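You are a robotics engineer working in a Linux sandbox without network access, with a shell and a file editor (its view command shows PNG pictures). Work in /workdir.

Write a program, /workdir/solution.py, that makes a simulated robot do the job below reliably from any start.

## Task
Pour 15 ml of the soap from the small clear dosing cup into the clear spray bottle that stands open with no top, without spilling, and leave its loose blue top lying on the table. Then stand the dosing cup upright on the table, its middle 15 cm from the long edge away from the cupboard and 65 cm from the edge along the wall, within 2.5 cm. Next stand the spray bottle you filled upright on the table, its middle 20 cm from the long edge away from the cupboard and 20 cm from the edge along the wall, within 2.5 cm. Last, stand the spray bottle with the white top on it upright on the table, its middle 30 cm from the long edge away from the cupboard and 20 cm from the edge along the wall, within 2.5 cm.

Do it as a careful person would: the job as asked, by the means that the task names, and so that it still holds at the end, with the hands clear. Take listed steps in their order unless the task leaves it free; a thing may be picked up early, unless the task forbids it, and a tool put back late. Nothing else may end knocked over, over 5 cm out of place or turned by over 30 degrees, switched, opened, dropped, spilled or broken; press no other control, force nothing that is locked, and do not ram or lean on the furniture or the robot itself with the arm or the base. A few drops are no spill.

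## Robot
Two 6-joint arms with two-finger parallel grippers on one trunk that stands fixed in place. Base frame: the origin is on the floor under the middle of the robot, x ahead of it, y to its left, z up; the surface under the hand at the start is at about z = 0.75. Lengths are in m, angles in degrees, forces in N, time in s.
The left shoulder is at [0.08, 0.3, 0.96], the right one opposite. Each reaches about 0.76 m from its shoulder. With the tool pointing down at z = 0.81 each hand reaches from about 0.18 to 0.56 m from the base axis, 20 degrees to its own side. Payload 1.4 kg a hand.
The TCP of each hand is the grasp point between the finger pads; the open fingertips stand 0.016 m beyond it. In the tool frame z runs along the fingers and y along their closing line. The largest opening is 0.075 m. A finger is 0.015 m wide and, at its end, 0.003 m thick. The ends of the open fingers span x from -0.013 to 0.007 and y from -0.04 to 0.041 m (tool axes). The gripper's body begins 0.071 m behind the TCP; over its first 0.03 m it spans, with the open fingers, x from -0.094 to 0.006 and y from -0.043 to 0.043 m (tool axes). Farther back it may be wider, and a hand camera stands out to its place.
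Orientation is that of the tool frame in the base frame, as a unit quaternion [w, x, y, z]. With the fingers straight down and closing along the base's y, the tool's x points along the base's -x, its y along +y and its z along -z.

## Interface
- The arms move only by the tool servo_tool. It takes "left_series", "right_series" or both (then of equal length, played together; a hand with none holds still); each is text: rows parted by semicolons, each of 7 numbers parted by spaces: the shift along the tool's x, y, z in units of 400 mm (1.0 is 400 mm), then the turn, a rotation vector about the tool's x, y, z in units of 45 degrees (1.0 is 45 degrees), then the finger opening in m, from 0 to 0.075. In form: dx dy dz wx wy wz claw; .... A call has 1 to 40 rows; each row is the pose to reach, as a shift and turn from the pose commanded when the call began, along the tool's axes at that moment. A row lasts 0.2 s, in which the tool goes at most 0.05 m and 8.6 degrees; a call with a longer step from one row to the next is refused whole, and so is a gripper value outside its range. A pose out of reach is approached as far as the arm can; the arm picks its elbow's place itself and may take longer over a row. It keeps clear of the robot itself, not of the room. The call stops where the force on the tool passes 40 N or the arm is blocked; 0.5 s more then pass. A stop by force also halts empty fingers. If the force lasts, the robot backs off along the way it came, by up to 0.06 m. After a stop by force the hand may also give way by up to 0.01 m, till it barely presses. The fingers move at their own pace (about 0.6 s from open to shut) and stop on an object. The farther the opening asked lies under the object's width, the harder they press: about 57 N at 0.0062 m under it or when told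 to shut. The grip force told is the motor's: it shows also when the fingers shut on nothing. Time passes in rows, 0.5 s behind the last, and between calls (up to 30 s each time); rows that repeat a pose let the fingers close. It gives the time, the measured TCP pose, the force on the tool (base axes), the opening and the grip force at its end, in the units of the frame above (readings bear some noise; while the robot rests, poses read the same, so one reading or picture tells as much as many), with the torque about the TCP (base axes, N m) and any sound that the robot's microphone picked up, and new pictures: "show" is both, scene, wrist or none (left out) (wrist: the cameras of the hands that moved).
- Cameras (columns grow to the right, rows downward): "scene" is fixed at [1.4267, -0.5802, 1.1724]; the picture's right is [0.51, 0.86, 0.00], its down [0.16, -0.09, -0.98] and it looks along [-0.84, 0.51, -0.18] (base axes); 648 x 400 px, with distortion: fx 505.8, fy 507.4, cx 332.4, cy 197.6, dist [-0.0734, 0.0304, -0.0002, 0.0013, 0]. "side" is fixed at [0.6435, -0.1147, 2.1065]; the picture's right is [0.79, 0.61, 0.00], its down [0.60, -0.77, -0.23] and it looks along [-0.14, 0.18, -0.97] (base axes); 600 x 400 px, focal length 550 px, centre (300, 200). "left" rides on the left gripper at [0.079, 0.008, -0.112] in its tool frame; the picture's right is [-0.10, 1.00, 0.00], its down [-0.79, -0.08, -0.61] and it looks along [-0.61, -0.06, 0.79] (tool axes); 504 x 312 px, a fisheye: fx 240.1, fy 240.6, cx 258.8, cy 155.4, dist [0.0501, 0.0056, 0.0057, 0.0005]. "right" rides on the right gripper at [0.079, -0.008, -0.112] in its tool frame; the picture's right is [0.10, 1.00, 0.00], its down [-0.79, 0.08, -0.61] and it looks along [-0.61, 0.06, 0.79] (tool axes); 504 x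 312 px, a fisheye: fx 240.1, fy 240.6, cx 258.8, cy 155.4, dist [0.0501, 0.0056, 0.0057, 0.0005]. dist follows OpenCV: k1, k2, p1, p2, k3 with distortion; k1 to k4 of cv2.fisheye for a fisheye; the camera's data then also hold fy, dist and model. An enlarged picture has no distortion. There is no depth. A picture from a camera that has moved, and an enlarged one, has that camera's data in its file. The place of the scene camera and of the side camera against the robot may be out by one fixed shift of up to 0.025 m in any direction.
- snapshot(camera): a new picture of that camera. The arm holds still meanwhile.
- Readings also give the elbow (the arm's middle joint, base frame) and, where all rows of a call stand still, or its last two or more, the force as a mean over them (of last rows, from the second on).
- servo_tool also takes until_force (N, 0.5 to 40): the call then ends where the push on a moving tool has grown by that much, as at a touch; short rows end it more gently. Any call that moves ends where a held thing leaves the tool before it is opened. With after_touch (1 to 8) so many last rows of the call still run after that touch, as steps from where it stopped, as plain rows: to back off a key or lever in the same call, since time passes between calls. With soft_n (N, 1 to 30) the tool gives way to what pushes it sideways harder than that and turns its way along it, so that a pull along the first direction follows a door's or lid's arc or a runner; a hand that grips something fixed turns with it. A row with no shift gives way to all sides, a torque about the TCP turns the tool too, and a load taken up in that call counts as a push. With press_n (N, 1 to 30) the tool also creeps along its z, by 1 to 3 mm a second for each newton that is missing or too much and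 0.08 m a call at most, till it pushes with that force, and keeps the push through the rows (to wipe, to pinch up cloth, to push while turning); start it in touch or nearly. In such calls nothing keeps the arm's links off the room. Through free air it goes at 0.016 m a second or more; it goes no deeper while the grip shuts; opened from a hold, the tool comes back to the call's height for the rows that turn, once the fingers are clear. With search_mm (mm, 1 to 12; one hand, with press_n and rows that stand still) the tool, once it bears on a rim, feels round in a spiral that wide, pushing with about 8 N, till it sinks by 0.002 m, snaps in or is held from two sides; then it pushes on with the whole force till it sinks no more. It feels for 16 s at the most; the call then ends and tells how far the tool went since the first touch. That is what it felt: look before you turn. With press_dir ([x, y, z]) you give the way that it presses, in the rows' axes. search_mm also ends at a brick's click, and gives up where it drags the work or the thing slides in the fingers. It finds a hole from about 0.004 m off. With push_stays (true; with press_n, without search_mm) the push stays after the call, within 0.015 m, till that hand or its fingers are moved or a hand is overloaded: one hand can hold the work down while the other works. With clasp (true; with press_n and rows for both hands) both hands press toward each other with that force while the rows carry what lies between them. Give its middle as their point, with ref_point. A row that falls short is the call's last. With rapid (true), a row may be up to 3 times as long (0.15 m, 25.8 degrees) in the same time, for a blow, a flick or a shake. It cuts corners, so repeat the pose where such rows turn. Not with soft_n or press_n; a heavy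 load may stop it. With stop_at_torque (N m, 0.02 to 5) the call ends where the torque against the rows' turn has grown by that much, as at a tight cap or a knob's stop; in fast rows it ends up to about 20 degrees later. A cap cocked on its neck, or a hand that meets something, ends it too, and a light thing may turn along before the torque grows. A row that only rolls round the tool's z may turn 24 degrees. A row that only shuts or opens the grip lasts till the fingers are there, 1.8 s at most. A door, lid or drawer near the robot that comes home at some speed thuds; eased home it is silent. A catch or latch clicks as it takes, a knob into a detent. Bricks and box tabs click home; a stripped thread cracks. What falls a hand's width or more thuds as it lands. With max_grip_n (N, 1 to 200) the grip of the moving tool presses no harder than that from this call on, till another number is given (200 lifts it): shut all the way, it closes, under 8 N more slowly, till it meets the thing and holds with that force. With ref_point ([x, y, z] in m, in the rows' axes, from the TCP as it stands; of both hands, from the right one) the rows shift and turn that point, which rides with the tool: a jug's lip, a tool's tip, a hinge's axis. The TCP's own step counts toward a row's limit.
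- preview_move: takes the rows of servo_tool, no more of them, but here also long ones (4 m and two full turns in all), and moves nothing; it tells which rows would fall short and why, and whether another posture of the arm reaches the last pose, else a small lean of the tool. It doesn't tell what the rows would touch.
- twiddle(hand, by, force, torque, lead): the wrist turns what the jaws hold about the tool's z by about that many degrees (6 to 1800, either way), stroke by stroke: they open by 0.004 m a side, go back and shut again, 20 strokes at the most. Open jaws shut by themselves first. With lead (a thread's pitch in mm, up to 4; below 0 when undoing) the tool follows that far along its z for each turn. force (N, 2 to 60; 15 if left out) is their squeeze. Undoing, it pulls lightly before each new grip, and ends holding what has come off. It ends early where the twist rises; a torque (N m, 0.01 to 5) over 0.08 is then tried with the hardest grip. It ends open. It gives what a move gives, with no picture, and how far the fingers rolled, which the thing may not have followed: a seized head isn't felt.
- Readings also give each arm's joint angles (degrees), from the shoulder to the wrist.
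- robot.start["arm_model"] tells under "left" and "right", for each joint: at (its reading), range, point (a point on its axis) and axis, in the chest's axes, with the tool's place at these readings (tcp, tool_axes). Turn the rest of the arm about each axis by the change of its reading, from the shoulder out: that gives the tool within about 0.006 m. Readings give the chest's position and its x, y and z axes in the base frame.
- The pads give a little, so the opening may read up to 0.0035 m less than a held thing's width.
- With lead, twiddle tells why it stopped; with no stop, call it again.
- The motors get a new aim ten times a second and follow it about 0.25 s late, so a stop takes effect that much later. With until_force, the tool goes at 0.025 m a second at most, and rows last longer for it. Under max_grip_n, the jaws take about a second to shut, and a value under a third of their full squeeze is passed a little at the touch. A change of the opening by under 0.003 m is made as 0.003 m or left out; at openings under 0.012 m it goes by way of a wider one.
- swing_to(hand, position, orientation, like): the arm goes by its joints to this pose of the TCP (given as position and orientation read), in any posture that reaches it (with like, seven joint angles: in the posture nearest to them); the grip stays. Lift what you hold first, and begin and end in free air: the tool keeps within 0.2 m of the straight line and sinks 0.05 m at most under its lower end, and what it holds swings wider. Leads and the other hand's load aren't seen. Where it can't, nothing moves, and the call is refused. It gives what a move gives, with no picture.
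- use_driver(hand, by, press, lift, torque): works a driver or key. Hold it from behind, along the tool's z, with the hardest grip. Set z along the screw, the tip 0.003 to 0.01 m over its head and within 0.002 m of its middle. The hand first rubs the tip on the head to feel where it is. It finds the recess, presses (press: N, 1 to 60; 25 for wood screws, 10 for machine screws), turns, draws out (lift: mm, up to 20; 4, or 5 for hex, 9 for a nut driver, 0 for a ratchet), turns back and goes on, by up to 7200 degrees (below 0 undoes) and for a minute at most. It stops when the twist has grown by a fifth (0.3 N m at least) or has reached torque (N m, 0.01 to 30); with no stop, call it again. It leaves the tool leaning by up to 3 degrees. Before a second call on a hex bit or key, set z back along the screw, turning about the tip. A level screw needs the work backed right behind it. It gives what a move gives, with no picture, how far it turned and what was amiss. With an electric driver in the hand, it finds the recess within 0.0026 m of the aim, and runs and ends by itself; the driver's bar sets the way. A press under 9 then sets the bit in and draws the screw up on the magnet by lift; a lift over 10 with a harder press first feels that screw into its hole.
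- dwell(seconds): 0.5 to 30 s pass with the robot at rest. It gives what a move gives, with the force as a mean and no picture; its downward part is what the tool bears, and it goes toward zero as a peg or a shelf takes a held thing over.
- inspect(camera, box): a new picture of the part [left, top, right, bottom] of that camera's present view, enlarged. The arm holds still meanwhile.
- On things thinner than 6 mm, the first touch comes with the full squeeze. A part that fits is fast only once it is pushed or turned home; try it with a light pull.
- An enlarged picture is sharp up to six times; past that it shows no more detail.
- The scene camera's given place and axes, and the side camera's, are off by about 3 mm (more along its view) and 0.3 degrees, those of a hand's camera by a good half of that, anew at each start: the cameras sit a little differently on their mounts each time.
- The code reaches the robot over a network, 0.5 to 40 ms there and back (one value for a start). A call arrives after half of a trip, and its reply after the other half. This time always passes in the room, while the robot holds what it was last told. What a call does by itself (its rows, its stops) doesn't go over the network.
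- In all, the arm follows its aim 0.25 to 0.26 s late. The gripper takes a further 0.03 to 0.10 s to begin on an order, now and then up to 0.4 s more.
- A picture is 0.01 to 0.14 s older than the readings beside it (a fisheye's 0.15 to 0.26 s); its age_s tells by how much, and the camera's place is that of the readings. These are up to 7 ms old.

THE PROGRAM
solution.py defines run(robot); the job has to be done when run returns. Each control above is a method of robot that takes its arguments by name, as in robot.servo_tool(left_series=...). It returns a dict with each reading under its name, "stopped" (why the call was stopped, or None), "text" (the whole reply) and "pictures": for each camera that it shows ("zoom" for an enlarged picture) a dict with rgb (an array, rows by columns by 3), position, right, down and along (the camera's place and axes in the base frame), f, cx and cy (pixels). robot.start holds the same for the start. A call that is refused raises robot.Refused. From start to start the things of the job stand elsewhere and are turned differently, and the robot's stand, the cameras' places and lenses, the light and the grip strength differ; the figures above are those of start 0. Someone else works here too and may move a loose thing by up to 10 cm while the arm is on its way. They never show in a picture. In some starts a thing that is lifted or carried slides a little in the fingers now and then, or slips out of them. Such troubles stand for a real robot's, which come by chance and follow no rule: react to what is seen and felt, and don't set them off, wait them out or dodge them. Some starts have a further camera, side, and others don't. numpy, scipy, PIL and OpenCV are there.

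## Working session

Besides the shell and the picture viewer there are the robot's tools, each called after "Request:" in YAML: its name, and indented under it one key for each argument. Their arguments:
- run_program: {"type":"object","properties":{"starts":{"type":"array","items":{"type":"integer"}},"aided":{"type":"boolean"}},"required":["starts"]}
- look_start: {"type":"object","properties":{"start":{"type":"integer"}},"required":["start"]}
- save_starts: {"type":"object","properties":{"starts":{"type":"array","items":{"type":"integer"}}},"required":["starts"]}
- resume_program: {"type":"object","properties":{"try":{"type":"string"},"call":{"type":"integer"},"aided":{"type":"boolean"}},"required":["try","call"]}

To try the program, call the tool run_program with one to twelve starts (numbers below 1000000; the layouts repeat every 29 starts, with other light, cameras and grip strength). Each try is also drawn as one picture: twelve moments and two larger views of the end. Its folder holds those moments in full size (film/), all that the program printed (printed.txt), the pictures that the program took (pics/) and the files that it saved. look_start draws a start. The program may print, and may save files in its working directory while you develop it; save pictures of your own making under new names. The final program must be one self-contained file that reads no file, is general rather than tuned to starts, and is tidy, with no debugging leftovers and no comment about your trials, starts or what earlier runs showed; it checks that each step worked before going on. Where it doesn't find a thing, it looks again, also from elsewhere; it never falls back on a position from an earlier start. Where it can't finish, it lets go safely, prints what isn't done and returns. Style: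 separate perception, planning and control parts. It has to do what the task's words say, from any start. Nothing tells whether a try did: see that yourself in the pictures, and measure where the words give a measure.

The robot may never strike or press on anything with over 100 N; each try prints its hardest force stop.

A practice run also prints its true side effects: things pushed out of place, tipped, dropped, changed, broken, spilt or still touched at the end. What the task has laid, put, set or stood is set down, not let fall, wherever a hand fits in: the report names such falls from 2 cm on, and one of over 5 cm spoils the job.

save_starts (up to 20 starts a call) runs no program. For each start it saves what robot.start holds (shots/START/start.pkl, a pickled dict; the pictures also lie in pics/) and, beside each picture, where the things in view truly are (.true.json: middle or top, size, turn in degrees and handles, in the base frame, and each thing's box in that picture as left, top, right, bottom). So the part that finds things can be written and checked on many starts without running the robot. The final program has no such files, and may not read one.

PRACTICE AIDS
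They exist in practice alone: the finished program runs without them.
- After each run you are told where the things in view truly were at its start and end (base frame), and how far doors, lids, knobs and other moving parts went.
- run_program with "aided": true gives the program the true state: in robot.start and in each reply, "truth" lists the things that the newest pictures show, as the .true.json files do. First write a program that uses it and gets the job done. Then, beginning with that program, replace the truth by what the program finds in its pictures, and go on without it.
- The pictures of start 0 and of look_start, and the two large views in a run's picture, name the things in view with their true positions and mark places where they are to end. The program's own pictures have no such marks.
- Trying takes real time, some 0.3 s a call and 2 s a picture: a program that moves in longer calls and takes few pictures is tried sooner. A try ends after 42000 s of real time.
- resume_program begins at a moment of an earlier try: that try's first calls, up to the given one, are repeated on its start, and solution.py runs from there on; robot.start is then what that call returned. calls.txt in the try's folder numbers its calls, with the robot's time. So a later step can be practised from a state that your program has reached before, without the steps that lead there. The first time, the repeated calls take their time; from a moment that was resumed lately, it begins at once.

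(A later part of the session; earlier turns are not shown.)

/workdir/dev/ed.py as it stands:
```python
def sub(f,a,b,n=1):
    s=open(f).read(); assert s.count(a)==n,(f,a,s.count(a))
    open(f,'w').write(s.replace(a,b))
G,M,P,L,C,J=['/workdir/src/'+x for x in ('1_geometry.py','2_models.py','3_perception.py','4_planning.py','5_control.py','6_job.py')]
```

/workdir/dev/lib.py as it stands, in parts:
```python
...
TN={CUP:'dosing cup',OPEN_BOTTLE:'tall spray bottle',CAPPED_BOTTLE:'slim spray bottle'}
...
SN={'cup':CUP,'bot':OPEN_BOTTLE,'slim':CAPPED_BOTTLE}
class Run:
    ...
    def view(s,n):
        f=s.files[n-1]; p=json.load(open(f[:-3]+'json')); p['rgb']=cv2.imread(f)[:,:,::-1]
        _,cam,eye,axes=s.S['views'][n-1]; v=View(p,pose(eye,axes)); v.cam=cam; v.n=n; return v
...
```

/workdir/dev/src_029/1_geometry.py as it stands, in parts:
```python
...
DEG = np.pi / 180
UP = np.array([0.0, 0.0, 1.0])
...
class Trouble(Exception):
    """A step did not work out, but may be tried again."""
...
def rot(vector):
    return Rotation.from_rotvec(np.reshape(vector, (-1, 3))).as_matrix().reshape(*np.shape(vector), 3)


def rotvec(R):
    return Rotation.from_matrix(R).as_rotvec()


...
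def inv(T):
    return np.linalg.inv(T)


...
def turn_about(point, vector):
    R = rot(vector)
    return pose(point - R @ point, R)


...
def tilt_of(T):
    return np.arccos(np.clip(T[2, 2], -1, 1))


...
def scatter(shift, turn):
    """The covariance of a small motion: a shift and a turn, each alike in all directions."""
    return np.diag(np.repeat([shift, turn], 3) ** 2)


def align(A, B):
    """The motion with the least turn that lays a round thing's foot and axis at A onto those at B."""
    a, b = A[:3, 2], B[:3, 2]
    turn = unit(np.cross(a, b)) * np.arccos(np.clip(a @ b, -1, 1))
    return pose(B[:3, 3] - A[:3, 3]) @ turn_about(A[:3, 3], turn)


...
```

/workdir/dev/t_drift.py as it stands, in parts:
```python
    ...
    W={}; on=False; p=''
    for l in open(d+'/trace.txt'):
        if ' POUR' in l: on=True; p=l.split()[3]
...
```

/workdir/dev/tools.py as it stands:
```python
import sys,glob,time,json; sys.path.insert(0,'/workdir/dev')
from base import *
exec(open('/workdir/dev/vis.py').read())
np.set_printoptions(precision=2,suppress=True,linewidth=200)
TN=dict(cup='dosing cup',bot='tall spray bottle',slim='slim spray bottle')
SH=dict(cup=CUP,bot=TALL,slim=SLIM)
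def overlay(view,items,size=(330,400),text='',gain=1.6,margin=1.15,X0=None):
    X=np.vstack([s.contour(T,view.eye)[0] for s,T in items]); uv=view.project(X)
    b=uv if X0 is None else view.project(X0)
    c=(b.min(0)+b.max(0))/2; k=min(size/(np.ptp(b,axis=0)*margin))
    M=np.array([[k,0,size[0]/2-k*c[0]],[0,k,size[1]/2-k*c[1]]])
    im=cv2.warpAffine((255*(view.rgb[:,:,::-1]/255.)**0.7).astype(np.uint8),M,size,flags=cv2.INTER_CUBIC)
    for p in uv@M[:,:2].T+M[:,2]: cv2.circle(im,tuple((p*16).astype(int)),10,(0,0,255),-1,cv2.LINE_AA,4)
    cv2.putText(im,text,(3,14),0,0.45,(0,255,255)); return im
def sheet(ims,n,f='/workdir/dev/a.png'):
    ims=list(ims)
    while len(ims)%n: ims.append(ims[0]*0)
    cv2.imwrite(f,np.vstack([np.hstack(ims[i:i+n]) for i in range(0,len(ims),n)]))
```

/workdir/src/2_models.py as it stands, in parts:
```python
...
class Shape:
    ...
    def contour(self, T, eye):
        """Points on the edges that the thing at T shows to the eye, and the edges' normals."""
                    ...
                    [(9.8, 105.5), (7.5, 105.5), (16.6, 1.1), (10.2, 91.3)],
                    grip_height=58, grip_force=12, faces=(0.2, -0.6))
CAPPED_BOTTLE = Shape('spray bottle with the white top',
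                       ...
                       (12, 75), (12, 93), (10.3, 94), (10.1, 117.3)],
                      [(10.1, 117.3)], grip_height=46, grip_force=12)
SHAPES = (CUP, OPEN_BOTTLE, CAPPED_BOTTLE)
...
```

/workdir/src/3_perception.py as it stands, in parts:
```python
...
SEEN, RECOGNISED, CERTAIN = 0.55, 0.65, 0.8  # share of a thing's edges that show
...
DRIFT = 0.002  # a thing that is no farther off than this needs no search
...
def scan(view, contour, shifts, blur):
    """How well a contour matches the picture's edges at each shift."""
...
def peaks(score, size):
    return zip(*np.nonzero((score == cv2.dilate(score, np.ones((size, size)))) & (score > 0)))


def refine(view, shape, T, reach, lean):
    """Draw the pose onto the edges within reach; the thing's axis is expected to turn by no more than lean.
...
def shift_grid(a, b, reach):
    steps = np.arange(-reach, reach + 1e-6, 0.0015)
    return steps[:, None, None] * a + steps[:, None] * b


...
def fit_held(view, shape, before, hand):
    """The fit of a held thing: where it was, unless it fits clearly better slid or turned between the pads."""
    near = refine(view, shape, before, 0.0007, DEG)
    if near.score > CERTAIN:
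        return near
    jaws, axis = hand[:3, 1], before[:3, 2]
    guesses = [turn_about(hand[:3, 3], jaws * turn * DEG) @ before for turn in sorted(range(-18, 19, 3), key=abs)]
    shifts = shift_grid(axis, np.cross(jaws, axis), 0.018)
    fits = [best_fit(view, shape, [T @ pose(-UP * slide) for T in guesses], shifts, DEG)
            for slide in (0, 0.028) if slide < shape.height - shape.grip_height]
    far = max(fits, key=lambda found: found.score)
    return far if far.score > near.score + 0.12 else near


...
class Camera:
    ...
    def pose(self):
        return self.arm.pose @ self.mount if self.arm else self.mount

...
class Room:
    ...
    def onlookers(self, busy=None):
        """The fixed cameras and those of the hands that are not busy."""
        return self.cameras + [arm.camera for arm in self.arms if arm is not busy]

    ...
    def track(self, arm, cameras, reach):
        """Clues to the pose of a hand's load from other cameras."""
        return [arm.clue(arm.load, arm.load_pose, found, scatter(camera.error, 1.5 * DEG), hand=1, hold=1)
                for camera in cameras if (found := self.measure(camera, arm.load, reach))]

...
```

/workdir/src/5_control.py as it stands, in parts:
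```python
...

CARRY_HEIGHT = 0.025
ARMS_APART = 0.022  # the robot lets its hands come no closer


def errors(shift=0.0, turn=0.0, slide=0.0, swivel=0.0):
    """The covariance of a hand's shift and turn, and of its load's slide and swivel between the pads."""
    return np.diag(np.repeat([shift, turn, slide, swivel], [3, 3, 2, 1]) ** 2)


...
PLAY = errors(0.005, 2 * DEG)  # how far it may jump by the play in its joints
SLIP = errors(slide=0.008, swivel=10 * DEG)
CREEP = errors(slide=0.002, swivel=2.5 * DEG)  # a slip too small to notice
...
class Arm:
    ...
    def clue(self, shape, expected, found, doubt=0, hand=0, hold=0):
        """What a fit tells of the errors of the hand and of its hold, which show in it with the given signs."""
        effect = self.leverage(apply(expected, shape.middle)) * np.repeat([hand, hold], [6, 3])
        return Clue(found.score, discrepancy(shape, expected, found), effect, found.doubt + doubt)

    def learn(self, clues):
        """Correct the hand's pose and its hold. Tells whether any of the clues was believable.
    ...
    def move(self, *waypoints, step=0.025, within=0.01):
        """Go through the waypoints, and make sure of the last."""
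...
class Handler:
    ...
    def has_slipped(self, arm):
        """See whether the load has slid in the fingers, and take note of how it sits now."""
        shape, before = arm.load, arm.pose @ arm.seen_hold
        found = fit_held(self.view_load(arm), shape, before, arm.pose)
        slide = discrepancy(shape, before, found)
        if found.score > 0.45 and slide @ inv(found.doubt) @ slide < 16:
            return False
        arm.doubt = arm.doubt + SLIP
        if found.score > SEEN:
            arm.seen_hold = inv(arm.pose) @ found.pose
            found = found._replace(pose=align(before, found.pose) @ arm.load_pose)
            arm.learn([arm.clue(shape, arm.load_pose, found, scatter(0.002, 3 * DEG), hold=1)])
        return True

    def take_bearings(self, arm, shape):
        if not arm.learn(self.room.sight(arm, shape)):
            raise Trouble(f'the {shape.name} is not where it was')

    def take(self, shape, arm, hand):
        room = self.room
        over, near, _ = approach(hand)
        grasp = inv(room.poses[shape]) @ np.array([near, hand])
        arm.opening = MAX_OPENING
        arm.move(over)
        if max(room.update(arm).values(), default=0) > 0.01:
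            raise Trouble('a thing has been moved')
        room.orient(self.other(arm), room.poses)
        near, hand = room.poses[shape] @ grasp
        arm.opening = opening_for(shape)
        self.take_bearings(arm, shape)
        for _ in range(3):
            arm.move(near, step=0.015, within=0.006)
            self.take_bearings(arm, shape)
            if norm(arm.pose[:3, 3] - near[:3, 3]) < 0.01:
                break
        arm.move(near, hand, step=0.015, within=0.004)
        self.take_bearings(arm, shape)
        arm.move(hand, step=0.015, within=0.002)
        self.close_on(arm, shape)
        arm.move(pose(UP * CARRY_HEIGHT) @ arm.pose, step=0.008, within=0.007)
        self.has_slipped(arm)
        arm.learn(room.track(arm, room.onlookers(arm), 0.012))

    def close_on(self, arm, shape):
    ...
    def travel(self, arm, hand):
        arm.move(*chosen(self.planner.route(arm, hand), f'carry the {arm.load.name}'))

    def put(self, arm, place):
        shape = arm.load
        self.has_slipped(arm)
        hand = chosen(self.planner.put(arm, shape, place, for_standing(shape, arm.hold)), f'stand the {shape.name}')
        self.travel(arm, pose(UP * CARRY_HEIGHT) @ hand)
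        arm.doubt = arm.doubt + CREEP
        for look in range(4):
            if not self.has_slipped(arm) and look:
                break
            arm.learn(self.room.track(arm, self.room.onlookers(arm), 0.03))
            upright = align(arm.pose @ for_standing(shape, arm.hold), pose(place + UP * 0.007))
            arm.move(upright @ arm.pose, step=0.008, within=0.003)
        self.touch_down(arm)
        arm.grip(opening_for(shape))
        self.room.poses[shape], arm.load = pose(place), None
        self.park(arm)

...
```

```bash
cd /workdir/dev; cat > t_h3.py <<'EOF'
from lib import *
ims=[]
for run,ns in (('030_start347',(173,176,177)),('029_start339',(165,166)),('030_start333',(157,)),('029_start333',(136,))):
  r=Run(run)
  for f in r.S['fits']:
    if not(f[4]==.02 and f[5]==DEG) or f[0] not in ns: continue
    s=-1 if f[1]=='left' else 1; shape=SN[f[2]]
    m=rot(rotvec(np.column_stack([[s*.1,1,0],[-.79,s*.08,-.61],[-.61,s*.06,.79]])))
    hand=pose(f[8],f[9])@inv(pose([.079,-s*.008,-.112],m))
    v=r.view(f[0]); v.eye,v.axes,v.blinds=f[8],f[9],f[10]; before=f[3]
    jaws, axis = hand[:3, 1], before[:3, 2]; shifts=shift_grid(axis, np.cross(jaws, axis), 0.018); st=[]
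    for slide in (0,.028):
        for turn in range(-24,25,3):
            T=turn_about(hand[:3, 3], jaws * turn * DEG) @ before@pose(-UP*slide)
            score = scan(v, v.contour(shape, T), shifts, 0.0008)
            st += [(score[i], pose(shifts[i]) @ T,slide,turn) for i in peaks(score, 5)]
    st.sort(key=lambda s:-s[0]); print(run,f[0],'near %.2f'%refine(v,shape,before,.0007,DEG).score,'true tilt',f[11][TN[shape]]['tilt']); best=None
    for sc,T,slide,turn in st[:10]:
        F=refine(v,shape,T,DRIFT,DEG); print('   %.3f'%sc,slide,turn,'-> %.2f'%F.score,np.round((F.pose-before)[:3,3]*1e3),'%.0f'%(tilt_of(F.pose)/DEG))
        if best is None or F.score>best.score: best=F
    ims.append(overlay(v,[(shape,best.pose)],(380,400),'%s #%d %.2f'%(run[-3:],f[0],best.score)))
sheet(ims,4)
EOF
python3 t_h3.py
```

```text
030_start347 173 near 0.41 true tilt 3
   0.263 0 3 -> 0.52 [-10.  -5. -19.] 2
   0.237 0 0 -> 0.49 [ -9.  -5. -19.] 1
   0.222 0 -9 -> 0.57 [11.  4.  5.] 10
   0.218 0 -3 -> 0.58 [10.  4.  5.] 4
   0.213 0.028 -21 -> 0.44 [ 40.  18. -11.] 22
   0.211 0.028 0 -> 0.49 [ -9.  -5. -19.] 1
   0.210 0.028 -18 -> 0.45 [ 40.  18. -12.] 19
   0.209 0 -3 -> 0.61 [7. 2. 6.] 4
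   0.209 0 -3 -> 0.58 [5. 2. 7.] 4
   0.208 0 -9 -> 0.57 [11.  4.  5.] 10
030_start347 176 near 0.53 true tilt 15
   0.247 0.028 15 -> 0.68 [-16.  -8. -38.] 9
   0.247 0.028 12 -> 0.64 [-14.  -8. -39.] 6
   0.236 0 9 -> 0.58 [-8. -4.  1.] 4
   0.231 0 9 -> 0.58 [-8. -4.  1.] 4
   0.226 0 12 -> 0.61 [-9. -4.  1.] 7
   0.225 0.028 18 -> 0.71 [-18.  -9. -37.] 12
   0.225 0 -3 -> 0.52 [ 5.  3. -5.] 9
   0.223 0 12 -> 0.61 [-9. -4.  1.] 7
   0.223 0 9 -> 0.58 [-8. -4.  1.] 4
   0.221 0 9 -> 0.53 [ 4.  2. -7.] 4
030_start347 177 near 0.41 true tilt 32
   0.190 0 -21 -> 0.44 [ 17. -13. -13.] 23
   0.176 0.028 -3 -> 0.49 [ -5.   0. -24.] 5
   0.165 0.028 -3 -> 0.46 [ 22. -18. -21.] 5
   0.155 0 -15 -> 0.39 [ 19. -15. -17.] 17
   0.153 0.028 -24 -> 0.42 [ 22. -16. -16.] 26
   0.153 0.028 12 -> 0.44 [-22.  10. -35.] 11
   0.152 0.028 -18 -> 0.48 [ 15. -11. -11.] 20
   0.150 0.028 0 -> 0.50 [ 21. -17. -21.] 3
   0.149 0.028 0 -> 0.46 [ -5.  -0. -23.] 3
   0.148 0.028 -18 -> 0.45 [  8.  -7. -21.] 20
029_start339 165 near 0.46 true tilt 15
   0.314 0.028 -6 -> 0.74 [ -1.  -0. -29.] 6
   0.300 0.028 -12 -> 0.73 [ -4.   1. -25.] 12
   0.299 0.028 -9 -> 0.68 [ -1.   0. -28.] 9
   0.287 0 -6 -> 0.60 [-10.   3. -20.] 6
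   0.286 0.028 -15 -> 0.79 [ -3.   1. -24.] 15
   0.272 0.028 6 -> 0.67 [ -5.   1. -29.] 6
   0.271 0.028 -6 -> 0.60 [-10.   3. -20.] 6
   0.269 0.028 9 -> 0.66 [ -4.   1. -30.] 9
   0.266 0 0 -> 0.58 [-12.   3. -20.] 0
   0.263 0.028 -3 -> 0.72 [ -0.  -0. -30.] 2
029_start339 166 near 0.58 true tilt 20
   0.272 0 -12 -> 0.58 [ 4. -0.  0.] 12
   0.258 0 -9 -> 0.59 [ 3. -0. -0.] 9
   0.245 0 -6 -> 0.73 [ 15.  -3. -10.] 6
   0.244 0 -9 -> 0.71 [ 16.  -3. -10.] 8
   0.243 0 -6 -> 0.53 [ 2. -0. -1.] 5
   0.240 0 -12 -> 0.65 [ 9. -2. -5.] 12
   0.239 0 -12 -> 0.73 [15. -3. -9.] 12
   0.238 0 -3 -> 0.74 [ 14.  -3. -10.] 3
   0.235 0 -3 -> 0.57 [ 1. -0. -0.] 3
   0.232 0 -9 -> 0.62 [ 8. -2. -5.] 9
030_start333 157 near 0.54 true tilt 1
   0.295 0 3 -> 0.73 [ -8.   4. -11.] 4
   0.278 0.028 -9 -> 0.73 [ -5.   3. -11.] 8
   0.277 0.028 -6 -> 0.74 [ -5.   3. -11.] 5
   0.273 0 -9 -> 0.73 [ -5.   3. -11.] 8
   0.271 0.028 6 -> 0.74 [ -9.   4. -10.] 7
   0.267 0 0 -> 0.69 [ -7.   3. -11.] 1
   0.258 0 -6 -> 0.74 [ -5.   3. -11.] 5
   0.256 0.028 9 -> 0.65 [-12.   5.  -9.] 10
   0.254 0 -9 -> 0.73 [ -5.   3. -11.] 8
   0.254 0 -12 -> 0.67 [ -4.   2. -11.] 11
029_start333 136 near 0.27 true tilt 2
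   0.194 0.028 6 -> 0.61 [  5.  -2. -25.] 6
   0.185 0.028 3 -> 0.59 [  3.  -0. -21.] 3
   0.184 0.028 0 -> 0.64 [  4.  -1. -21.] 0
   0.182 0.028 3 -> 0.61 [  8.  -2. -25.] 3
   0.178 0.028 0 -> 0.62 [ 10.  -2. -26.] 0
   0.161 0.028 -3 -> 0.65 [  5.  -1. -21.] 3
   0.160 0.028 -3 -> 0.62 [ 10.  -2. -25.] 3
   0.158 0 -6 -> 0.63 [ 6. -1. -7.] 6
   0.157 0 -18 -> 0.43 [22. -7.  7.] 18
   0.154 0 6 -> 0.52 [ 1.  0. -6.] 6
```

View /workdir/dev/a.png

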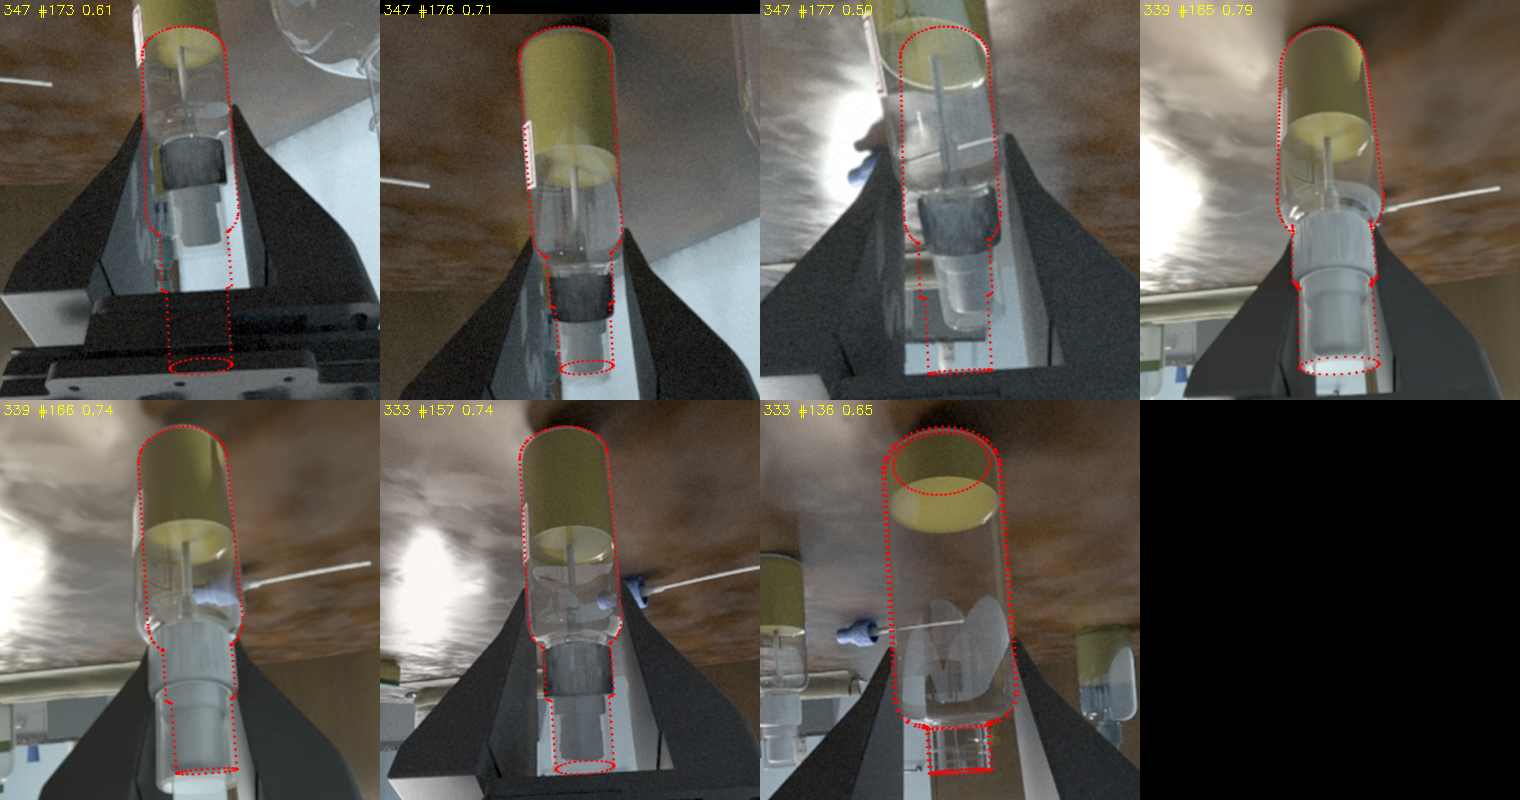

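```bash
cd /workdir; grep -B4 -A22 "#136 HELD" runs/029_start333/trace.txt | cut -c1-170; echo; grep -B6 -A42 "#165 HELD" runs/029_start339/trace.txt | cut -c1-170; grep -c SLIPPED runs/0{27,29,30}*/trace.txt | tr '\n' ' ' | sed 's/runs\///g; s/\/trace.txt//g'
```

```text
 144.8    #135 HELD  bot  0.73 vis 0.83 [ 1.5 -1.2 -0.1] [0.1 0.3 0. ] tilt 1.2
 144.8  plan stand the open spray bottle 0.05
 144.8  plan carry the open spray bottle 0.10
 152.5   move left 26 to [476. 238. 836.] miss [-3.7  0.  -3.8] q [  3.  18. 134. -21.  80.  -6.] F [-4.  0. -0.] w 38.1
 152.5    #136 HELD  bot  0.64 vis 0.85 [ 1.3 -0.1 -6.8] [-1.2 -5.6  0. ] tilt 5.5
 152.5   learn True [-0.1  0.   0.1] shift [ -8. -16.  -1.] twist [-0.5  0.1  2.7] vs truth [-10.8 -10.3  13.8] tilt 4.6/2 hold [-3.1  0.5 63. ] 44.8
 152.5 SLIPPED
 152.5    #137 scene bot  0.68 vis 0.89 [  3.7  -2.9 -13.7] [ 0.1  1.4 -0. ] tilt 3.3
 152.5    #138 side  bot  0.74 vis 0.44 [ 1.7 -8.5  6.5] [2.1 1.7 0.1] tilt 2.8
 152.5    #139 right bot  0.78 vis 0.76 [  7.    4.  -14.4] [0.8 2.3 0. ] tilt 2.2
 152.5   learn True [  3.   -3.1 -11.8] shift [ -2. -19. -11.] twist [-0.3  1.2  3.2] vs truth [ -6.9 -13.7   1. ] tilt 2.5/2 hold [-4.4  0.4 63.9] 43.8
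 154.9   move left 1 to [475. 239. 821.] miss [-2.2  1.1 -1.5] q [  3.  18. 132. -16.  80.  -6.] F [-3. -1. -2.] w 38.1
 154.9    #140 HELD  bot  0.58 vis 0.86 [-0.7  0.   0.1] [ 0.2 -0.4  0. ] tilt 2.2
 154.9    #141 scene bot  0.65 vis 0.91 [ 3.7 -1.9  1.8] [-0.5  0.3  0. ] tilt 0.6
 154.9   height 4.7 [0.754, 0.86] 1
 156.8   move left 3 to [473. 240. 814.] miss [ 0.2 -1.2  0.4] q [  3.  19. 132. -17.  80.  -6.] F [1. 1. 2.] w 38.1
 156.8    #142 scene bot  0.63 vis 0.86 [2.1 0.8 1. ] [-0.9 -0.1  0. ] tilt 0.7
 156.8   height 0.7 [0.75, 0.856] 1
 158.3   move left 3 to [473. 239. 810.] miss [ 2.7 -0.3  4.5] q [  3.  19. 132. -19.  80.  -6.] F [0. 0. 4.] w 38.1
 158.3    #143 scene bot  0.66 vis 0.84 [0.9 1.6 0.3] [-0.8 -0.1 -0. ] tilt 1.1
 158.3   height 0.5 [0.75, 0.856] 0
 160.1 PARK
 164.3   move left 18 to [320. 282. 960.] miss [ 0.2 -1.5  2.3] q [-15. -32. 139.  31.  56. -29.] F [-1. -1. -2.] w 66.1
 164.3    #144 scene slim 0.84 vis 1.00 [-0.1  0.2 -0.1] [-0.1  0.   0. ] tilt 0.1
 164.3    #145 scene cup  0.99 vis 1.00 [0. 0. 0.] [-0. -0.  0.] tilt 0.0
 164.3    #146 scene bot  0.75 vis 1.00 [ 5.4 -1.1  3. ] [-0.  0.  0.] tilt 0.0
 164.3 update slim [543.2 106.8] vs truth [ -6.8 -13.2   0. ] tilt 0.0/0 cup [ 432.9 -212.4] vs truth [ -8.1 -14.4   0. ] tilt 0.0/0 bot [480.3 238.4] vs truth [ -6.7 -13

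 188.0 LET_GO
 189.4 PARK
 190.5   move right 3 to [ 319. -282.  960.] miss [3.2 0.6 3.2] q [-10. -34. 143.  27.  61. -28.] F [2. 1. 2.] w 74.7
 190.5 LET_GO
 190.5  plan stand the spray bottle with the white top 0.19
 190.5 PUT
 190.5    #165 HELD  slim 0.64 vis 0.58 [ -8.5   1.6 -19.5] [1.5 5.8 0. ] tilt 6.4
 190.5   learn True [0. 0. 0.] shift [-21.  -9.  -0.] twist [-4.1  1.4  0.4] vs truth [-15.2   6.9   9.7] tilt 7.0/15 hold [ 4.2 -1.7 68. ] 43.2
 190.5 SLIPPED
 190.5  plan stand the spray bottle with the white top 0.12
 190.5  plan carry the spray bottle with the white top 0.00
 192.6   move left 4 to [635. 126. 848.] miss [-3.3  0.6 -9.1] q [15. 54. 68. 11. 85.  0.] F [ 8. -1. -2.] w 18.9
 192.6    #166 HELD  slim 0.73 vis 0.98 [-6.6  2.6 -7.4] [ -4.8 -17.7   0.1] tilt 17.8
 192.6   learn True [ 0.  0. -0.] shift [-21.  -9.  -0.] twist [-4.1  1.4  0.4] vs truth [-16.6   7.8   5. ] tilt 15.1/20 hold [14.  -1.7 71.2] 59.5
 192.6 SLIPPED
 192.6    #167 scene slim 0.88 vis 0.55 [ 5.1 -5.7  2.8] [ 0.7 -0.4  0.2] tilt 15.4
 192.6    #168 right slim 0.46 vis 0.65 [  7.5   3.9 -12.4] [0.8 0.3 0.2] tilt 14.7
 192.6   learn True [-0.1 -1.3 -0.4] shift [-22. -10.  -1.] twist [-4.1  1.3  0.2] vs truth [-16.1   6.3   3.8] tilt 16.5/20 hold [14.3 -1.7 71.8] 60.8
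 192.6 TROUBLE the left arm does not reach that far
 192.6 SURVEY
 192.6 LET_GO
 194.6 PARK
 195.5   move right 2 to [ 319. -282.  960.] miss [3.2 1.3 0.7] q [-10. -33. 143.  26.  61. -28.] F [-2.  1. -1.] w 74.7
 195.5 LET_GO
 195.5  plan stand the spray bottle with the white top 0.08
 195.5 PUT
 195.5    #169 HELD  slim 0.72 vis 0.99 [-0.1  0.1 -0. ] [ 0.  -0.3  0. ] tilt 18.2
 195.5  plan stand the spray bottle with the white top 0.00
 195.5  plan carry the spray bottle with the white top 0.00
 198.4   move left 8 to [576. 125. 852.] miss [-1.   1.5 -2.9] q [17. 53. 59. 37. 87.  1.] F [-15.   5.  -1.] w 18.9
 198.4    #170 HELD  slim 0.67 vis 0.97 [ 0.8 -0.6 -0.2] [-0.6 -0.3 -0. ] tilt 1.6
 198.4    #171 scene slim 0.76 vis 0.42 [-13.6  11.3 -10.5] [ 1.3 -0.4 -0. ] tilt 1.5
 198.4    #172 right slim 0.85 vis 0.79 [ 18.6   5.  -42.9] [-1.2  0.7  0. ] tilt 1.3
 198.4   learn True [0.2 2.5 0.2] shift [-21.  -9.  -0.] twist [-4.4  1.5  1. ] vs truth [-18.2   5.6   0.7] tilt 1.0/4 hold [14.6 -1.7 71.6] 60.5
 200.7   move left 5 to [577. 125. 829.] miss [-0.5  0.8 -2.9] q [17. 55. 62. 32. 86.  2.] F [ 9. -2. -0.] w 18.9
 201.4   move left 1 to [577. 125. 829.] miss [-2.5  3.1 -3.8] q [17. 55. 62. 33. 86.  2.] F [-10.   3.  -1.] w 18.9
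 202.4   move left 2 to [577. 125. 829.] miss [ 1.  -0.3 -0.3] q [17. 55. 62. 33. 86.  2.] F [10. -2. -2.] w 18.9
 202.4    #173 HELD  slim 0.73 vis 1.00 [-0.7  0.3  0. ] [-0.3 -0.5 -0. ] tilt 2.3
 202.4    #174 scene slim 0.82 vis 0.48 [ 8.4 -4.6  5.3] [ 0.5 -0.6  0. ] tilt 0.8
 202.4   height 4.6 [0.752, 0.846] 5
 204.1   move left 3 to [578. 125. 823.] miss [0.9 0.2 0.9] q [17. 55. 62. 31. 86.  2.] F [ 3. -1.  2.] w 18.9
 204.1    #175 scene slim 0.84 vis 0.48 [ 9.2 -5.7  8.2] [ 0.2 -0.2  0. ] tilt 0.7
 204.1   height 2.4 [0.749, 0.843] 5
 205.4   move left 3 to [578. 125. 819.] miss [0.1 0.  4.7] q [17. 55. 62. 31. 86.  2.] F [0. 0. 3.] w 18.9
 205.4    #176 scene slim 0.85 vis 0.48 [ 9.1 -5.7  8.5] [ 0.1 -0.2  0. ] tilt 0.7
 205.4   height 2.4 [0.749, 0.843] 5
 207.1 PARK
 213.1   move left 27 to [319. 282. 960.] miss [ 1.4 -0.2  3.1] q [-11. -27. 139.  26.  55. -29.] F [ 2. -0. -0.] w 58.9
 213.1    #183 scene cup  1.00 vis 1.00 [-0.3  0.1 -0.8] [-0. -0. -0.] tilt 0.0
027_start301:0 027_start302:0 027_start309:0 027_start317:1 027_start319:0 027_start320:0 027_start321:0 027_start322:0 027_start323:0 027_start324:1 027_start325:1 027_start326:0 029_start326:1 029_start327:0 029_start328:0 029_start329:2 029_start332:1 029_start333:1 029_start334:0 029_start335:0 029_start336:0 029_start337:1 029_start339:4 029_start340:2 030_start107:1 030_start136:1 030_start328:0 030_start333:1 030_start341:1 030_start342:0 030_start343:0 030_start344:1 030_start345:0 030_start347:9 030_start49:1 030_start78:1 
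```

```bash
cd /workdir; for d in runs/0{27,29,30}*; do awk -v d=${d##*/} '/HELD/{h=$0} /TAKE|PUT|POUR/{ph=$2} /SLIPPED/{print d, ph, h}' $d/trace.txt; done | grep -v 347 | sed 's/  */ /g' | cut -c1-130
```

```text
027_start317 PUT 154.2 #138 HELD bot 0.72 vis 0.91 [ -1.7 1.2 -11.6] [-1.6 -2.5 -0. ] tilt 2.5
027_start324 PUT 202.9 #162 HELD slim 0.83 vis 0.60 [-4. -2. 4.6] [-0. -0.1 -0. ] tilt 1.0
027_start325 TAKE 181.4 #148 HELD slim 0.78 vis 0.87 [ -2.9 0.8 -17.8] [-1.6 -5.9 -0. ] tilt 5.2
029_start326 TAKE 183.1 #170 HELD slim 0.71 vis 0.95 [ -7.3 2.2 -20.9] [-1.7 -5.8 -0. ] tilt 5.0
029_start329 POUR 77.6 #93 HELD cup 0.92 vis 0.68 [ 2.2 -0.2 -4.7] [ 0.2 0.1 -0.1] tilt 68.3
029_start329 PUT 99.0 #110 HELD cup 0.82 vis 0.64 [2.7 9.8 1.7] [ 0.2 0.1 -0. ] tilt 2.0
029_start332 PUT 110.0 #94 HELD cup 0.84 vis 0.71 [ 4.3 0.7 -1.4] [ 0.4 -5.6 0. ] tilt 5.8
029_start333 PUT 152.5 #136 HELD bot 0.64 vis 0.85 [ 1.3 -0.1 -6.8] [-1.2 -5.6 0. ] tilt 5.5
029_start337 POUR 56.1 #56 HELD cup 0.86 vis 0.69 [0.3 0.5 0.4] [ 6.1 -0.7 0. ] tilt 6.1
029_start339 PUT 112.7 #107 HELD cup 0.87 vis 0.64 [ 3.6 -0.8 0. ] [ 1.2 -5.8 0. ] tilt 5.3
029_start339 PUT 190.5 #165 HELD slim 0.64 vis 0.58 [ -8.5 1.6 -19.5] [1.5 5.8 0. ] tilt 6.4
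029_start339 PUT 192.6 #166 HELD slim 0.73 vis 0.98 [-6.6 2.6 -7.4] [ -4.8 -17.7 0.1] tilt 17.8
029_start339 PUT 249.8 #224 HELD slim 0.77 vis 0.69 [ 3.6 1. -5.4] [-0.2 -0.1 0. ] tilt 0.6
029_start340 POUR 59.4 #53 HELD cup 0.85 vis 0.68 [-0.5 5.1 3.3] [-0.1 -0.1 -0. ] tilt 0.3
029_start340 PUT 160.5 #139 HELD bot 0.69 vis 0.87 [ 0.6 2.2 -5.3] [-0.1 -0.2 0. ] tilt 0.6
030_start107 POUR 60.2 #43 HELD cup 0.92 vis 0.69 [-1.6 3.9 -1.3] [ 0.5 0.8 -0.2] tilt 38.6
030_start136 PUT 107.8 #102 HELD cup 0.97 vis 0.68 [2.3 0.1 1.4] [-0.1 -0.3 -0. ] tilt 1.8
030_start333 TAKE 173.7 #157 HELD slim 0.74 vis 0.95 [-11.4 5.1 -11. ] [-2.2 -5.7 -0. ] tilt 5.3
030_start341 TAKE 222.5 #190 HELD slim 0.77 vis 0.85 [ -1.3 0.4 -17.8] [-0.9 -3.1 -0. ] tilt 2.4
030_start344 POUR 53.4 #38 HELD cup 0.84 vis 0.68 [-0.5 4.9 2.9] [-0.4 -0. 0. ] tilt 0.4
030_start49 PUT 111.9 #95 HELD cup 0.97 vis 0.66 [ 1. -0.3 1.8] [-0.1 -0.6 -0. ] tilt 2.8
030_start78 PUT 102.7 #98 HELD cup 0.72 vis 0.66 [-1. 8.2 1.1] [ 0.1 -0. -0. ] tilt 3.0
```

```bash
cd /workdir/dev; python3 - <<'EOF'
from ed import *
sub(P,'''    """The fit of a held thing: where it was, unless it fits clearly better slid or turned between the pads."""''','''    """The fit of a held thing: where it was, unless it fits clearly better turned or slid, a little or far down."""''')
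sub(P,'for slide in (0, 0.028) if','for slide in (0, 0.026) if')
sub(M,'grip_height=46','grip_height=42')
sub(M,'grip_height=58','grip_height=54')
sub(C,'SLIP = errors(slide=0.008,','SLIP = errors(slide=0.012,')
sub(C,'''        arm.doubt = arm.doubt + SLIP
        if found.score > SEEN:
            arm.seen_hold = inv(arm.pose) @ found.pose
            found = found._replace(pose=align(before, found.pose) @ arm.load_pose)
            arm.learn([arm.clue(shape, arm.load_pose, found, scatter(0.002, 3 * DEG), hold=1)])
        return True
''','''        if found.score > SEEN:
            arm.seen_hold, arm.doubt = inv(arm.pose) @ found.pose, arm.doubt + SLIP
            found = found._replace(pose=align(before, found.pose) @ arm.load_pose)
            arm.learn([arm.clue(shape, arm.load_pose, found, scatter(0.002, 3 * DEG), hold=1)])
        if found.score < CERTAIN:
            arm.doubt = arm.doubt + SLIP
        return True

    def track_load(self, arm, reach):
        arm.learn(self.room.track(arm, self.room.onlookers(arm), reach))
''')
sub(C,'''        self.close_on(arm, shape)
        arm.move(pose(UP * CARRY_HEIGHT) @ arm.pose, step=0.008, within=0.007)
        self.has_slipped(arm)
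        arm.learn(room.track(arm, room.onlookers(arm), 0.012))
''','''        self.lift(arm, shape)

    def lift(self, arm, shape):
        """Raise the thing that stands between the fingers; if it slides far, stand it back."""
        place = self.room.poses[shape][:3, 3]
        self.close_on(arm, shape)
        arm.move(pose(UP * CARRY_HEIGHT) @ arm.pose, step=0.008, within=0.007)
        self.track_load(arm, LONG_SLIDE if self.has_slipped(arm) else 0.012)
        if inv(arm.hold)[2, 3] > shape.grip_height + 0.015:
            self.set_down(arm, place)
            raise Trouble(f'the {shape.name} has slid in the fingers')
''')
sub(C,'''        self.travel(arm, pose(UP * CARRY_HEIGHT) @ hand)
        arm.doubt = arm.doubt + CREEP
        for look in range(4):
            if not self.has_slipped(arm) and look:
                break
            arm.learn(self.room.track(arm, self.room.onlookers(arm), 0.03))
''','''        self.travel(arm, pose(UP * CARRY_HEIGHT) @ hand)
        self.set_down(arm, place)

    def set_down(self, arm, place):
        """Bring the load upright just over the place, lower it, and take the hand away."""
        shape, arm.doubt = arm.load, arm.doubt + CREEP
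        for look in range(4):
            slipped = self.has_slipped(arm)
            if look and not slipped:
                break
            self.track_load(arm, LONG_SLIDE if slipped else 0.03)
''')
sub(C,'''CARRY_HEIGHT = 0.025
''','''CARRY_HEIGHT = 0.025
LONG_SLIDE = 0.045  # a load that has slipped is looked for so far off
''')
EOF
cat fake.py | head -70; (time python3 fake.py) 2>&1 | tail -40
```

```text
"""Offline stand-in: kinematics only, fits come from the truth. usage: fake.py [-v] layouts..."""
import sys,glob
exec(open('/workdir/dev/lib.py').read())
V='-v' in sys.argv
class Fake:
    class Refused(Exception): pass
    def __init__(s,i,hook=None):
        s.start,s.T=shot(i); s.hook=hook
        s.P={sh:pose([*s.T[TN[sh]]['centre'][:2],.75]) for sh in SHAPES}
        s.cmd={a:reading(s.start,a) for a in ('left','right')}; s.read=dict(s.cmd); s.w={a:.075 for a in s.cmd}; s.held={}
        s.M={a:ArmModel(s.start,a) for a in s.cmd}; s.q={a:s.M[a].joints(s.cmd[a]) for a in s.cmd}
        s.ml={CUP:20.,OPEN_BOTTLE:0.}; s.t=0; s.n=0; s.gap=(1,''); s.log=[]; s.spill=0
        s.table=pose(np.array(s.T['table top']['top'])+[-0.47,0.625,0])
        s.views=[plain_view(s.start['pictures'][k]) for k in ('scene','side') if k in s.start['pictures']]
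        s.clutter=_find_clutter(s.views,s.table,s.P)
        s.clutter=s.clutter[np.min([norm(s.clutter[:,:2]-T[:2,3]) for T in s.P.values()],0)>.05]
    def reply(s):
        r={'stopped':None,'time':s.t}
        for a,T in s.read.items():
            r[a+'_position']=T[:3,3]; r[a+'_orientation']=np.roll(Rotation.from_matrix(T[:3,:3]).as_quat(),1); r[a+'_gripper_width']=s.w[a]; r[a+'_force']=[0,0,0]
        return r
    def step(s,dt):
        s.t+=dt
        C=s.P[CUP]
        while s.ml[CUP]>0.2 and tilt_of(C)>40*DEG and tilt_of(C)>np.interp(s.ml[CUP],_A,_B):
            s.ml[CUP]-=.1
            ring=apply(C,revolve([(CUP.radius,CUP.height)])[0]); lip=ring[ring[:,2].argmin()]
            if norm(lip[:2]-s.P[OPEN_BOTTLE][:2,3])<.01: s.ml[OPEN_BOTTLE]+=.1
            else: s.spill+=.1
        if s.hook: s.hook(s)
    def dwell(s,seconds): s.step(seconds); return s.reply()
    def servo_tool(s,**kw):
        for a in s.cmd:
            if a+'_series' not in kw: continue
            rows=np.array([[float(x) for x in r.split()] for r in kw[a+'_series'].split(';')]); base=s.cmd[a]; assert len(rows)<=40
            for r in rows:
                T=base@pose(r[:3]*.4,rot(r[3:6]*45*DEG)); d=inv(s.cmd[a])@T
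                assert norm(d[:3,3])<=.05 and norm(rotvec(d[:3,:3]))<=8.6*DEG
                s.cmd[a]=T; q=s.M[a].joints(T); assert np.isfinite(q).all(); q=np.clip(q,s.M[a].low,s.M[a].high); fr=np.array([.2,.65,.35,.35,.42,.27])*DEG
                s.q[a]=np.clip(s.q[a],q-fr,q+fr); T=s.read[a]=s.M[a].tool(s.q[a])
                if r[6]>0:
                    s.w[a]=r[6]
                    if a in s.held:
                        sh,_=s.held.pop(a); s.log.append('%s z%.0f'%(sh.name[:4],(s.P[sh][2,3]-.75)*1e3)); s.P[sh]=pose([*s.P[sh][:2,3],.75])
                elif a not in s.held:
                    s.w[a]=0
                    for sh,P in s.P.items():
                        if norm(apply(P,UP*sh.grip_height)-T[:3,3])<.02: s.held[a]=(sh,inv(T)@P)
                if a in s.held: sh,h=s.held[a]; s.P[sh]=T@h; s.P[sh][2,3]=max(s.P[sh][2,3],.75); s.w[a]=sh.width
                H=carried(T,hand_spheres(s.w[a])); mine=s.held.get(a,[None])[0]
                if mine: H=np.vstack([H,mine.spheres(s.P[mine])])
                s.gap=min(s.gap,((H[:,2]-H[:,3]).min()-.75+(.02 if mine else 0),'table t%.0f'%s.t))
                for sh,P in s.P.items():
                    if sh is mine or (mine is CUP and sh is OPEN_BOTTLE and tilt_of(s.P[CUP])>.5): continue
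                    O=sh.spheres(P); s.gap=min(s.gap,((cdist(H[:,:3],O[:,:3])-O[:,3]-H[:,3:]).min(),sh.name[:4]+' t%.0f'%s.t))
                if len(s.clutter): s.gap=min(s.gap,((cdist(H[:,:3],s.clutter)-H[:,3:]).min(),'clutter t%.0f'%s.t))
                s.step(.2)
        s.step(.5); return s.reply()
_A=np.linspace(.1,40,40); _B=np.array([draining_tilt(a) for a in _A])
class FV:
    def __init__(s,c): s.eye=c.pose[:3,3]; s.cam=c
def _fitof(view,shape):
    T=R.P[shape]; d=np.r_[0.015*(apply(T,shape.middle)-view.eye),0,0,0]
    return Fit(T,.9,np.outer(d,d)+scatter(.0004,.9*DEG),view)
def _enl(c,*a): R.n+=1; return FV(c)
Camera.enlarge=_enl
def _ov(c,z): R.n+=1 if z==1 else 7; return FV(c)
Camera.overview=_ov
def fit(view,shape,expected,reach,lean):
    F=_fitof(view,shape); d=apply(F.pose,shape.middle)-apply(expected,shape.middle)
 0 Done.  t 125 pics 203 cpu 23 ml 13.6 spill 0.0 [0. 0. 0.] gap 3 spra t118 (0.51, 'move the spray bottle with the white top') dosi z0 open z0 spra z0
 1 Done.  t 133 pics 191 cpu 25 ml 13.6 spill 0.0 [1. 0. 0.] gap 3 spra t126 (0.57, 'carry the dosing cup') dosi z0 open z0 spra z0
 2 Done.  t 127 pics 197 cpu 19 ml 13.6 spill 0.0 [0. 0. 0.] gap 3 spra t119 (0.51, 'move the spray bottle with the white top') dosi z0 open z0 spra z0
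 3 Done.  t 128 pics 195 cpu 26 ml 13.6 spill 0.0 [0. 0. 0.] gap 5 open t94 (0.5, 'move the spray bottle with the white top') dosi z0 open z0 spra z0
 4 Done.  t 127 pics 205 cpu 16 ml 13.6 spill 0.0 [1. 0. 0.] gap 3 spra t119 (0.51, 'move the spray bottle with the white top') dosi z0 open z0 spra z0
 5 Done.  t 145 pics 186 cpu 24 ml 13.6 spill 0.0 [0. 0. 0.] gap 3 spra t138 (1.46, 'carry the dosing cup') dosi z0 open z0 spra z0
 6 Done.  t 128 pics 203 cpu 23 ml 13.6 spill 0.0 [0. 0. 0.] gap 3 spra t121 (0.51, 'move the spray bottle with the white top') dosi z0 open z0 spra z0
 7 Done.  t 125 pics 200 cpu 24 ml 13.6 spill 0.0 [1. 0. 0.] gap 3 spra t118 (0.5, 'move the spray bottle with the white top') dosi z0 open z0 spra z0
 8 Done.  t 129 pics 204 cpu 19 ml 13.6 spill 0.0 [1. 0. 0.] gap 6 spra t109 (0.51, 'move the spray bottle with the white top') dosi z0 open z0 spra z0
 9 Done.  t 131 pics 193 cpu 22 ml 13.6 spill 0.0 [1. 0. 0.] gap 3 spra t124 (0.5, 'move the spray bottle with the white top') dosi z0 open z0 spra z0
10 Done.  t 125 pics 199 cpu 21 ml 13.6 spill 0.0 [1. 0. 0.] gap 3 spra t118 (0.5, 'move the spray bottle with the white top') dosi z0 open z0 spra z0
11 Done.  t 132 pics 194 cpu 23 ml 13.6 spill 0.0 [1. 0. 0.] gap 3 spra t125 (0.65, 'carry the dosing cup') dosi z0 open z0 spra z0
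12 Done.  t 126 pics 200 cpu 24 ml 13.6 spill 0.0 [1. 0. 0.] gap 3 spra t119 (0.5, 'move the spray bottle with the white top') dosi z0 open z0 spra z0
13 Done.  t 131 pics 182 cpu 19 ml 13.6 spill 0.0 [1. 0. 0.] gap 6 spra t112 (0.5, 'move the spray bottle with the white top') dosi z0 open z0 spra z0
14 Done.  t 128 pics 193 cpu 24 ml 13.6 spill 0.0 [1. 0. 0.] gap 3 spra t120 (0.5, 'move the spray bottle with the white top') dosi z0 open z0 spra z0
15 Done.  t 129 pics 176 cpu 3 ml 13.7 spill 0.0 [0. 0. 0.] gap 3 spra t122 (0.5, 'move the spray bottle with the white top') dosi z0 open z0 spra z0
16 Done.  t 130 pics 203 cpu 17 ml 13.6 spill 0.0 [1. 0. 0.] gap 3 spra t122 (0.5, 'move the spray bottle with the white top') dosi z0 open z0 spra z0
17 Done.  t 130 pics 179 cpu 23 ml 13.6 spill 0.0 [1. 0. 0.] gap 3 spra t123 (0.5, 'move the spray bottle with the white top') dosi z0 open z0 spra z0
18 Done.  t 128 pics 205 cpu 23 ml 13.6 spill 0.0 [1. 0. 0.] gap 3 spra t120 (0.5, 'move the spray bottle with the white top') dosi z0 open z0 spra z0
19 Done.  t 127 pics 197 cpu 19 ml 13.6 spill 0.0 [1. 0. 0.] gap 6 open t95 (0.5, 'move the spray bottle with the white top') dosi z0 open z0 spra z0
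20 Done.  t 134 pics 201 cpu 13 ml 13.6 spill 0.0 [1. 0. 0.] gap 3 spra t125 (0.53, 'carry the spray bottle with the white top') dosi z0 open z0 spra z0
21 Done.  t 144 pics 191 cpu 25 ml 13.6 spill 0.0 [1. 0. 0.] gap 3 spra t137 (0.98, 'carry the open spray bottle') dosi z0 open z0 spra z0
22 Done.  t 157 pics 225 cpu 21 ml 13.6 spill 0.0 [0. 0. 0.] gap 3 spra t150 (0.5, 'move the spray bottle with the white top') open z0 dosi z0 open z0 spra z0
23 Done.  t 128 pics 202 cpu 24 ml 13.6 spill 0.0 [0. 0. 0.] gap 3 spra t120 (0.51, 'move the spray bottle with the white top') dosi z0 open z0 spra z0
24 Done.  t 129 pics 204 cpu 13 ml 13.6 spill 0.0 [1. 0. 0.] gap 6 open t81 (0.54, 'carry the spray bottle with the white top') dosi z0 open z0 spra z0
25 Done.  t 134 pics 199 cpu 3 ml 13.6 spill 0.0 [1. 0. 0.] gap 3 spra t127 (0.56, 'carry the dosing cup') dosi z0 open z0 spra z0
26 Done.  t 128 pics 194 cpu 18 ml 13.6 spill 0.0 [0. 0. 0.] gap 5 table t67 (0.5, 'move the spray bottle with the white top') dosi z0 open z0 spra z0
27 Done.  t 129 pics 200 cpu 3 ml 13.6 spill 0.0 [1. 0. 0.] gap 3 spra t122 (0.5, 'move the spray bottle with the white top') dosi z0 open z0 spra z0
28 Done.  t 126 pics 193 cpu 26 ml 13.6 spill 0.0 [0. 0. 0.] gap 5 open t92 (0.5, 'move the spray bottle with the white top') dosi z0 open z0 spra z0

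real	9m22.912s
user	9m22.351s
sys	0m0.163s
```

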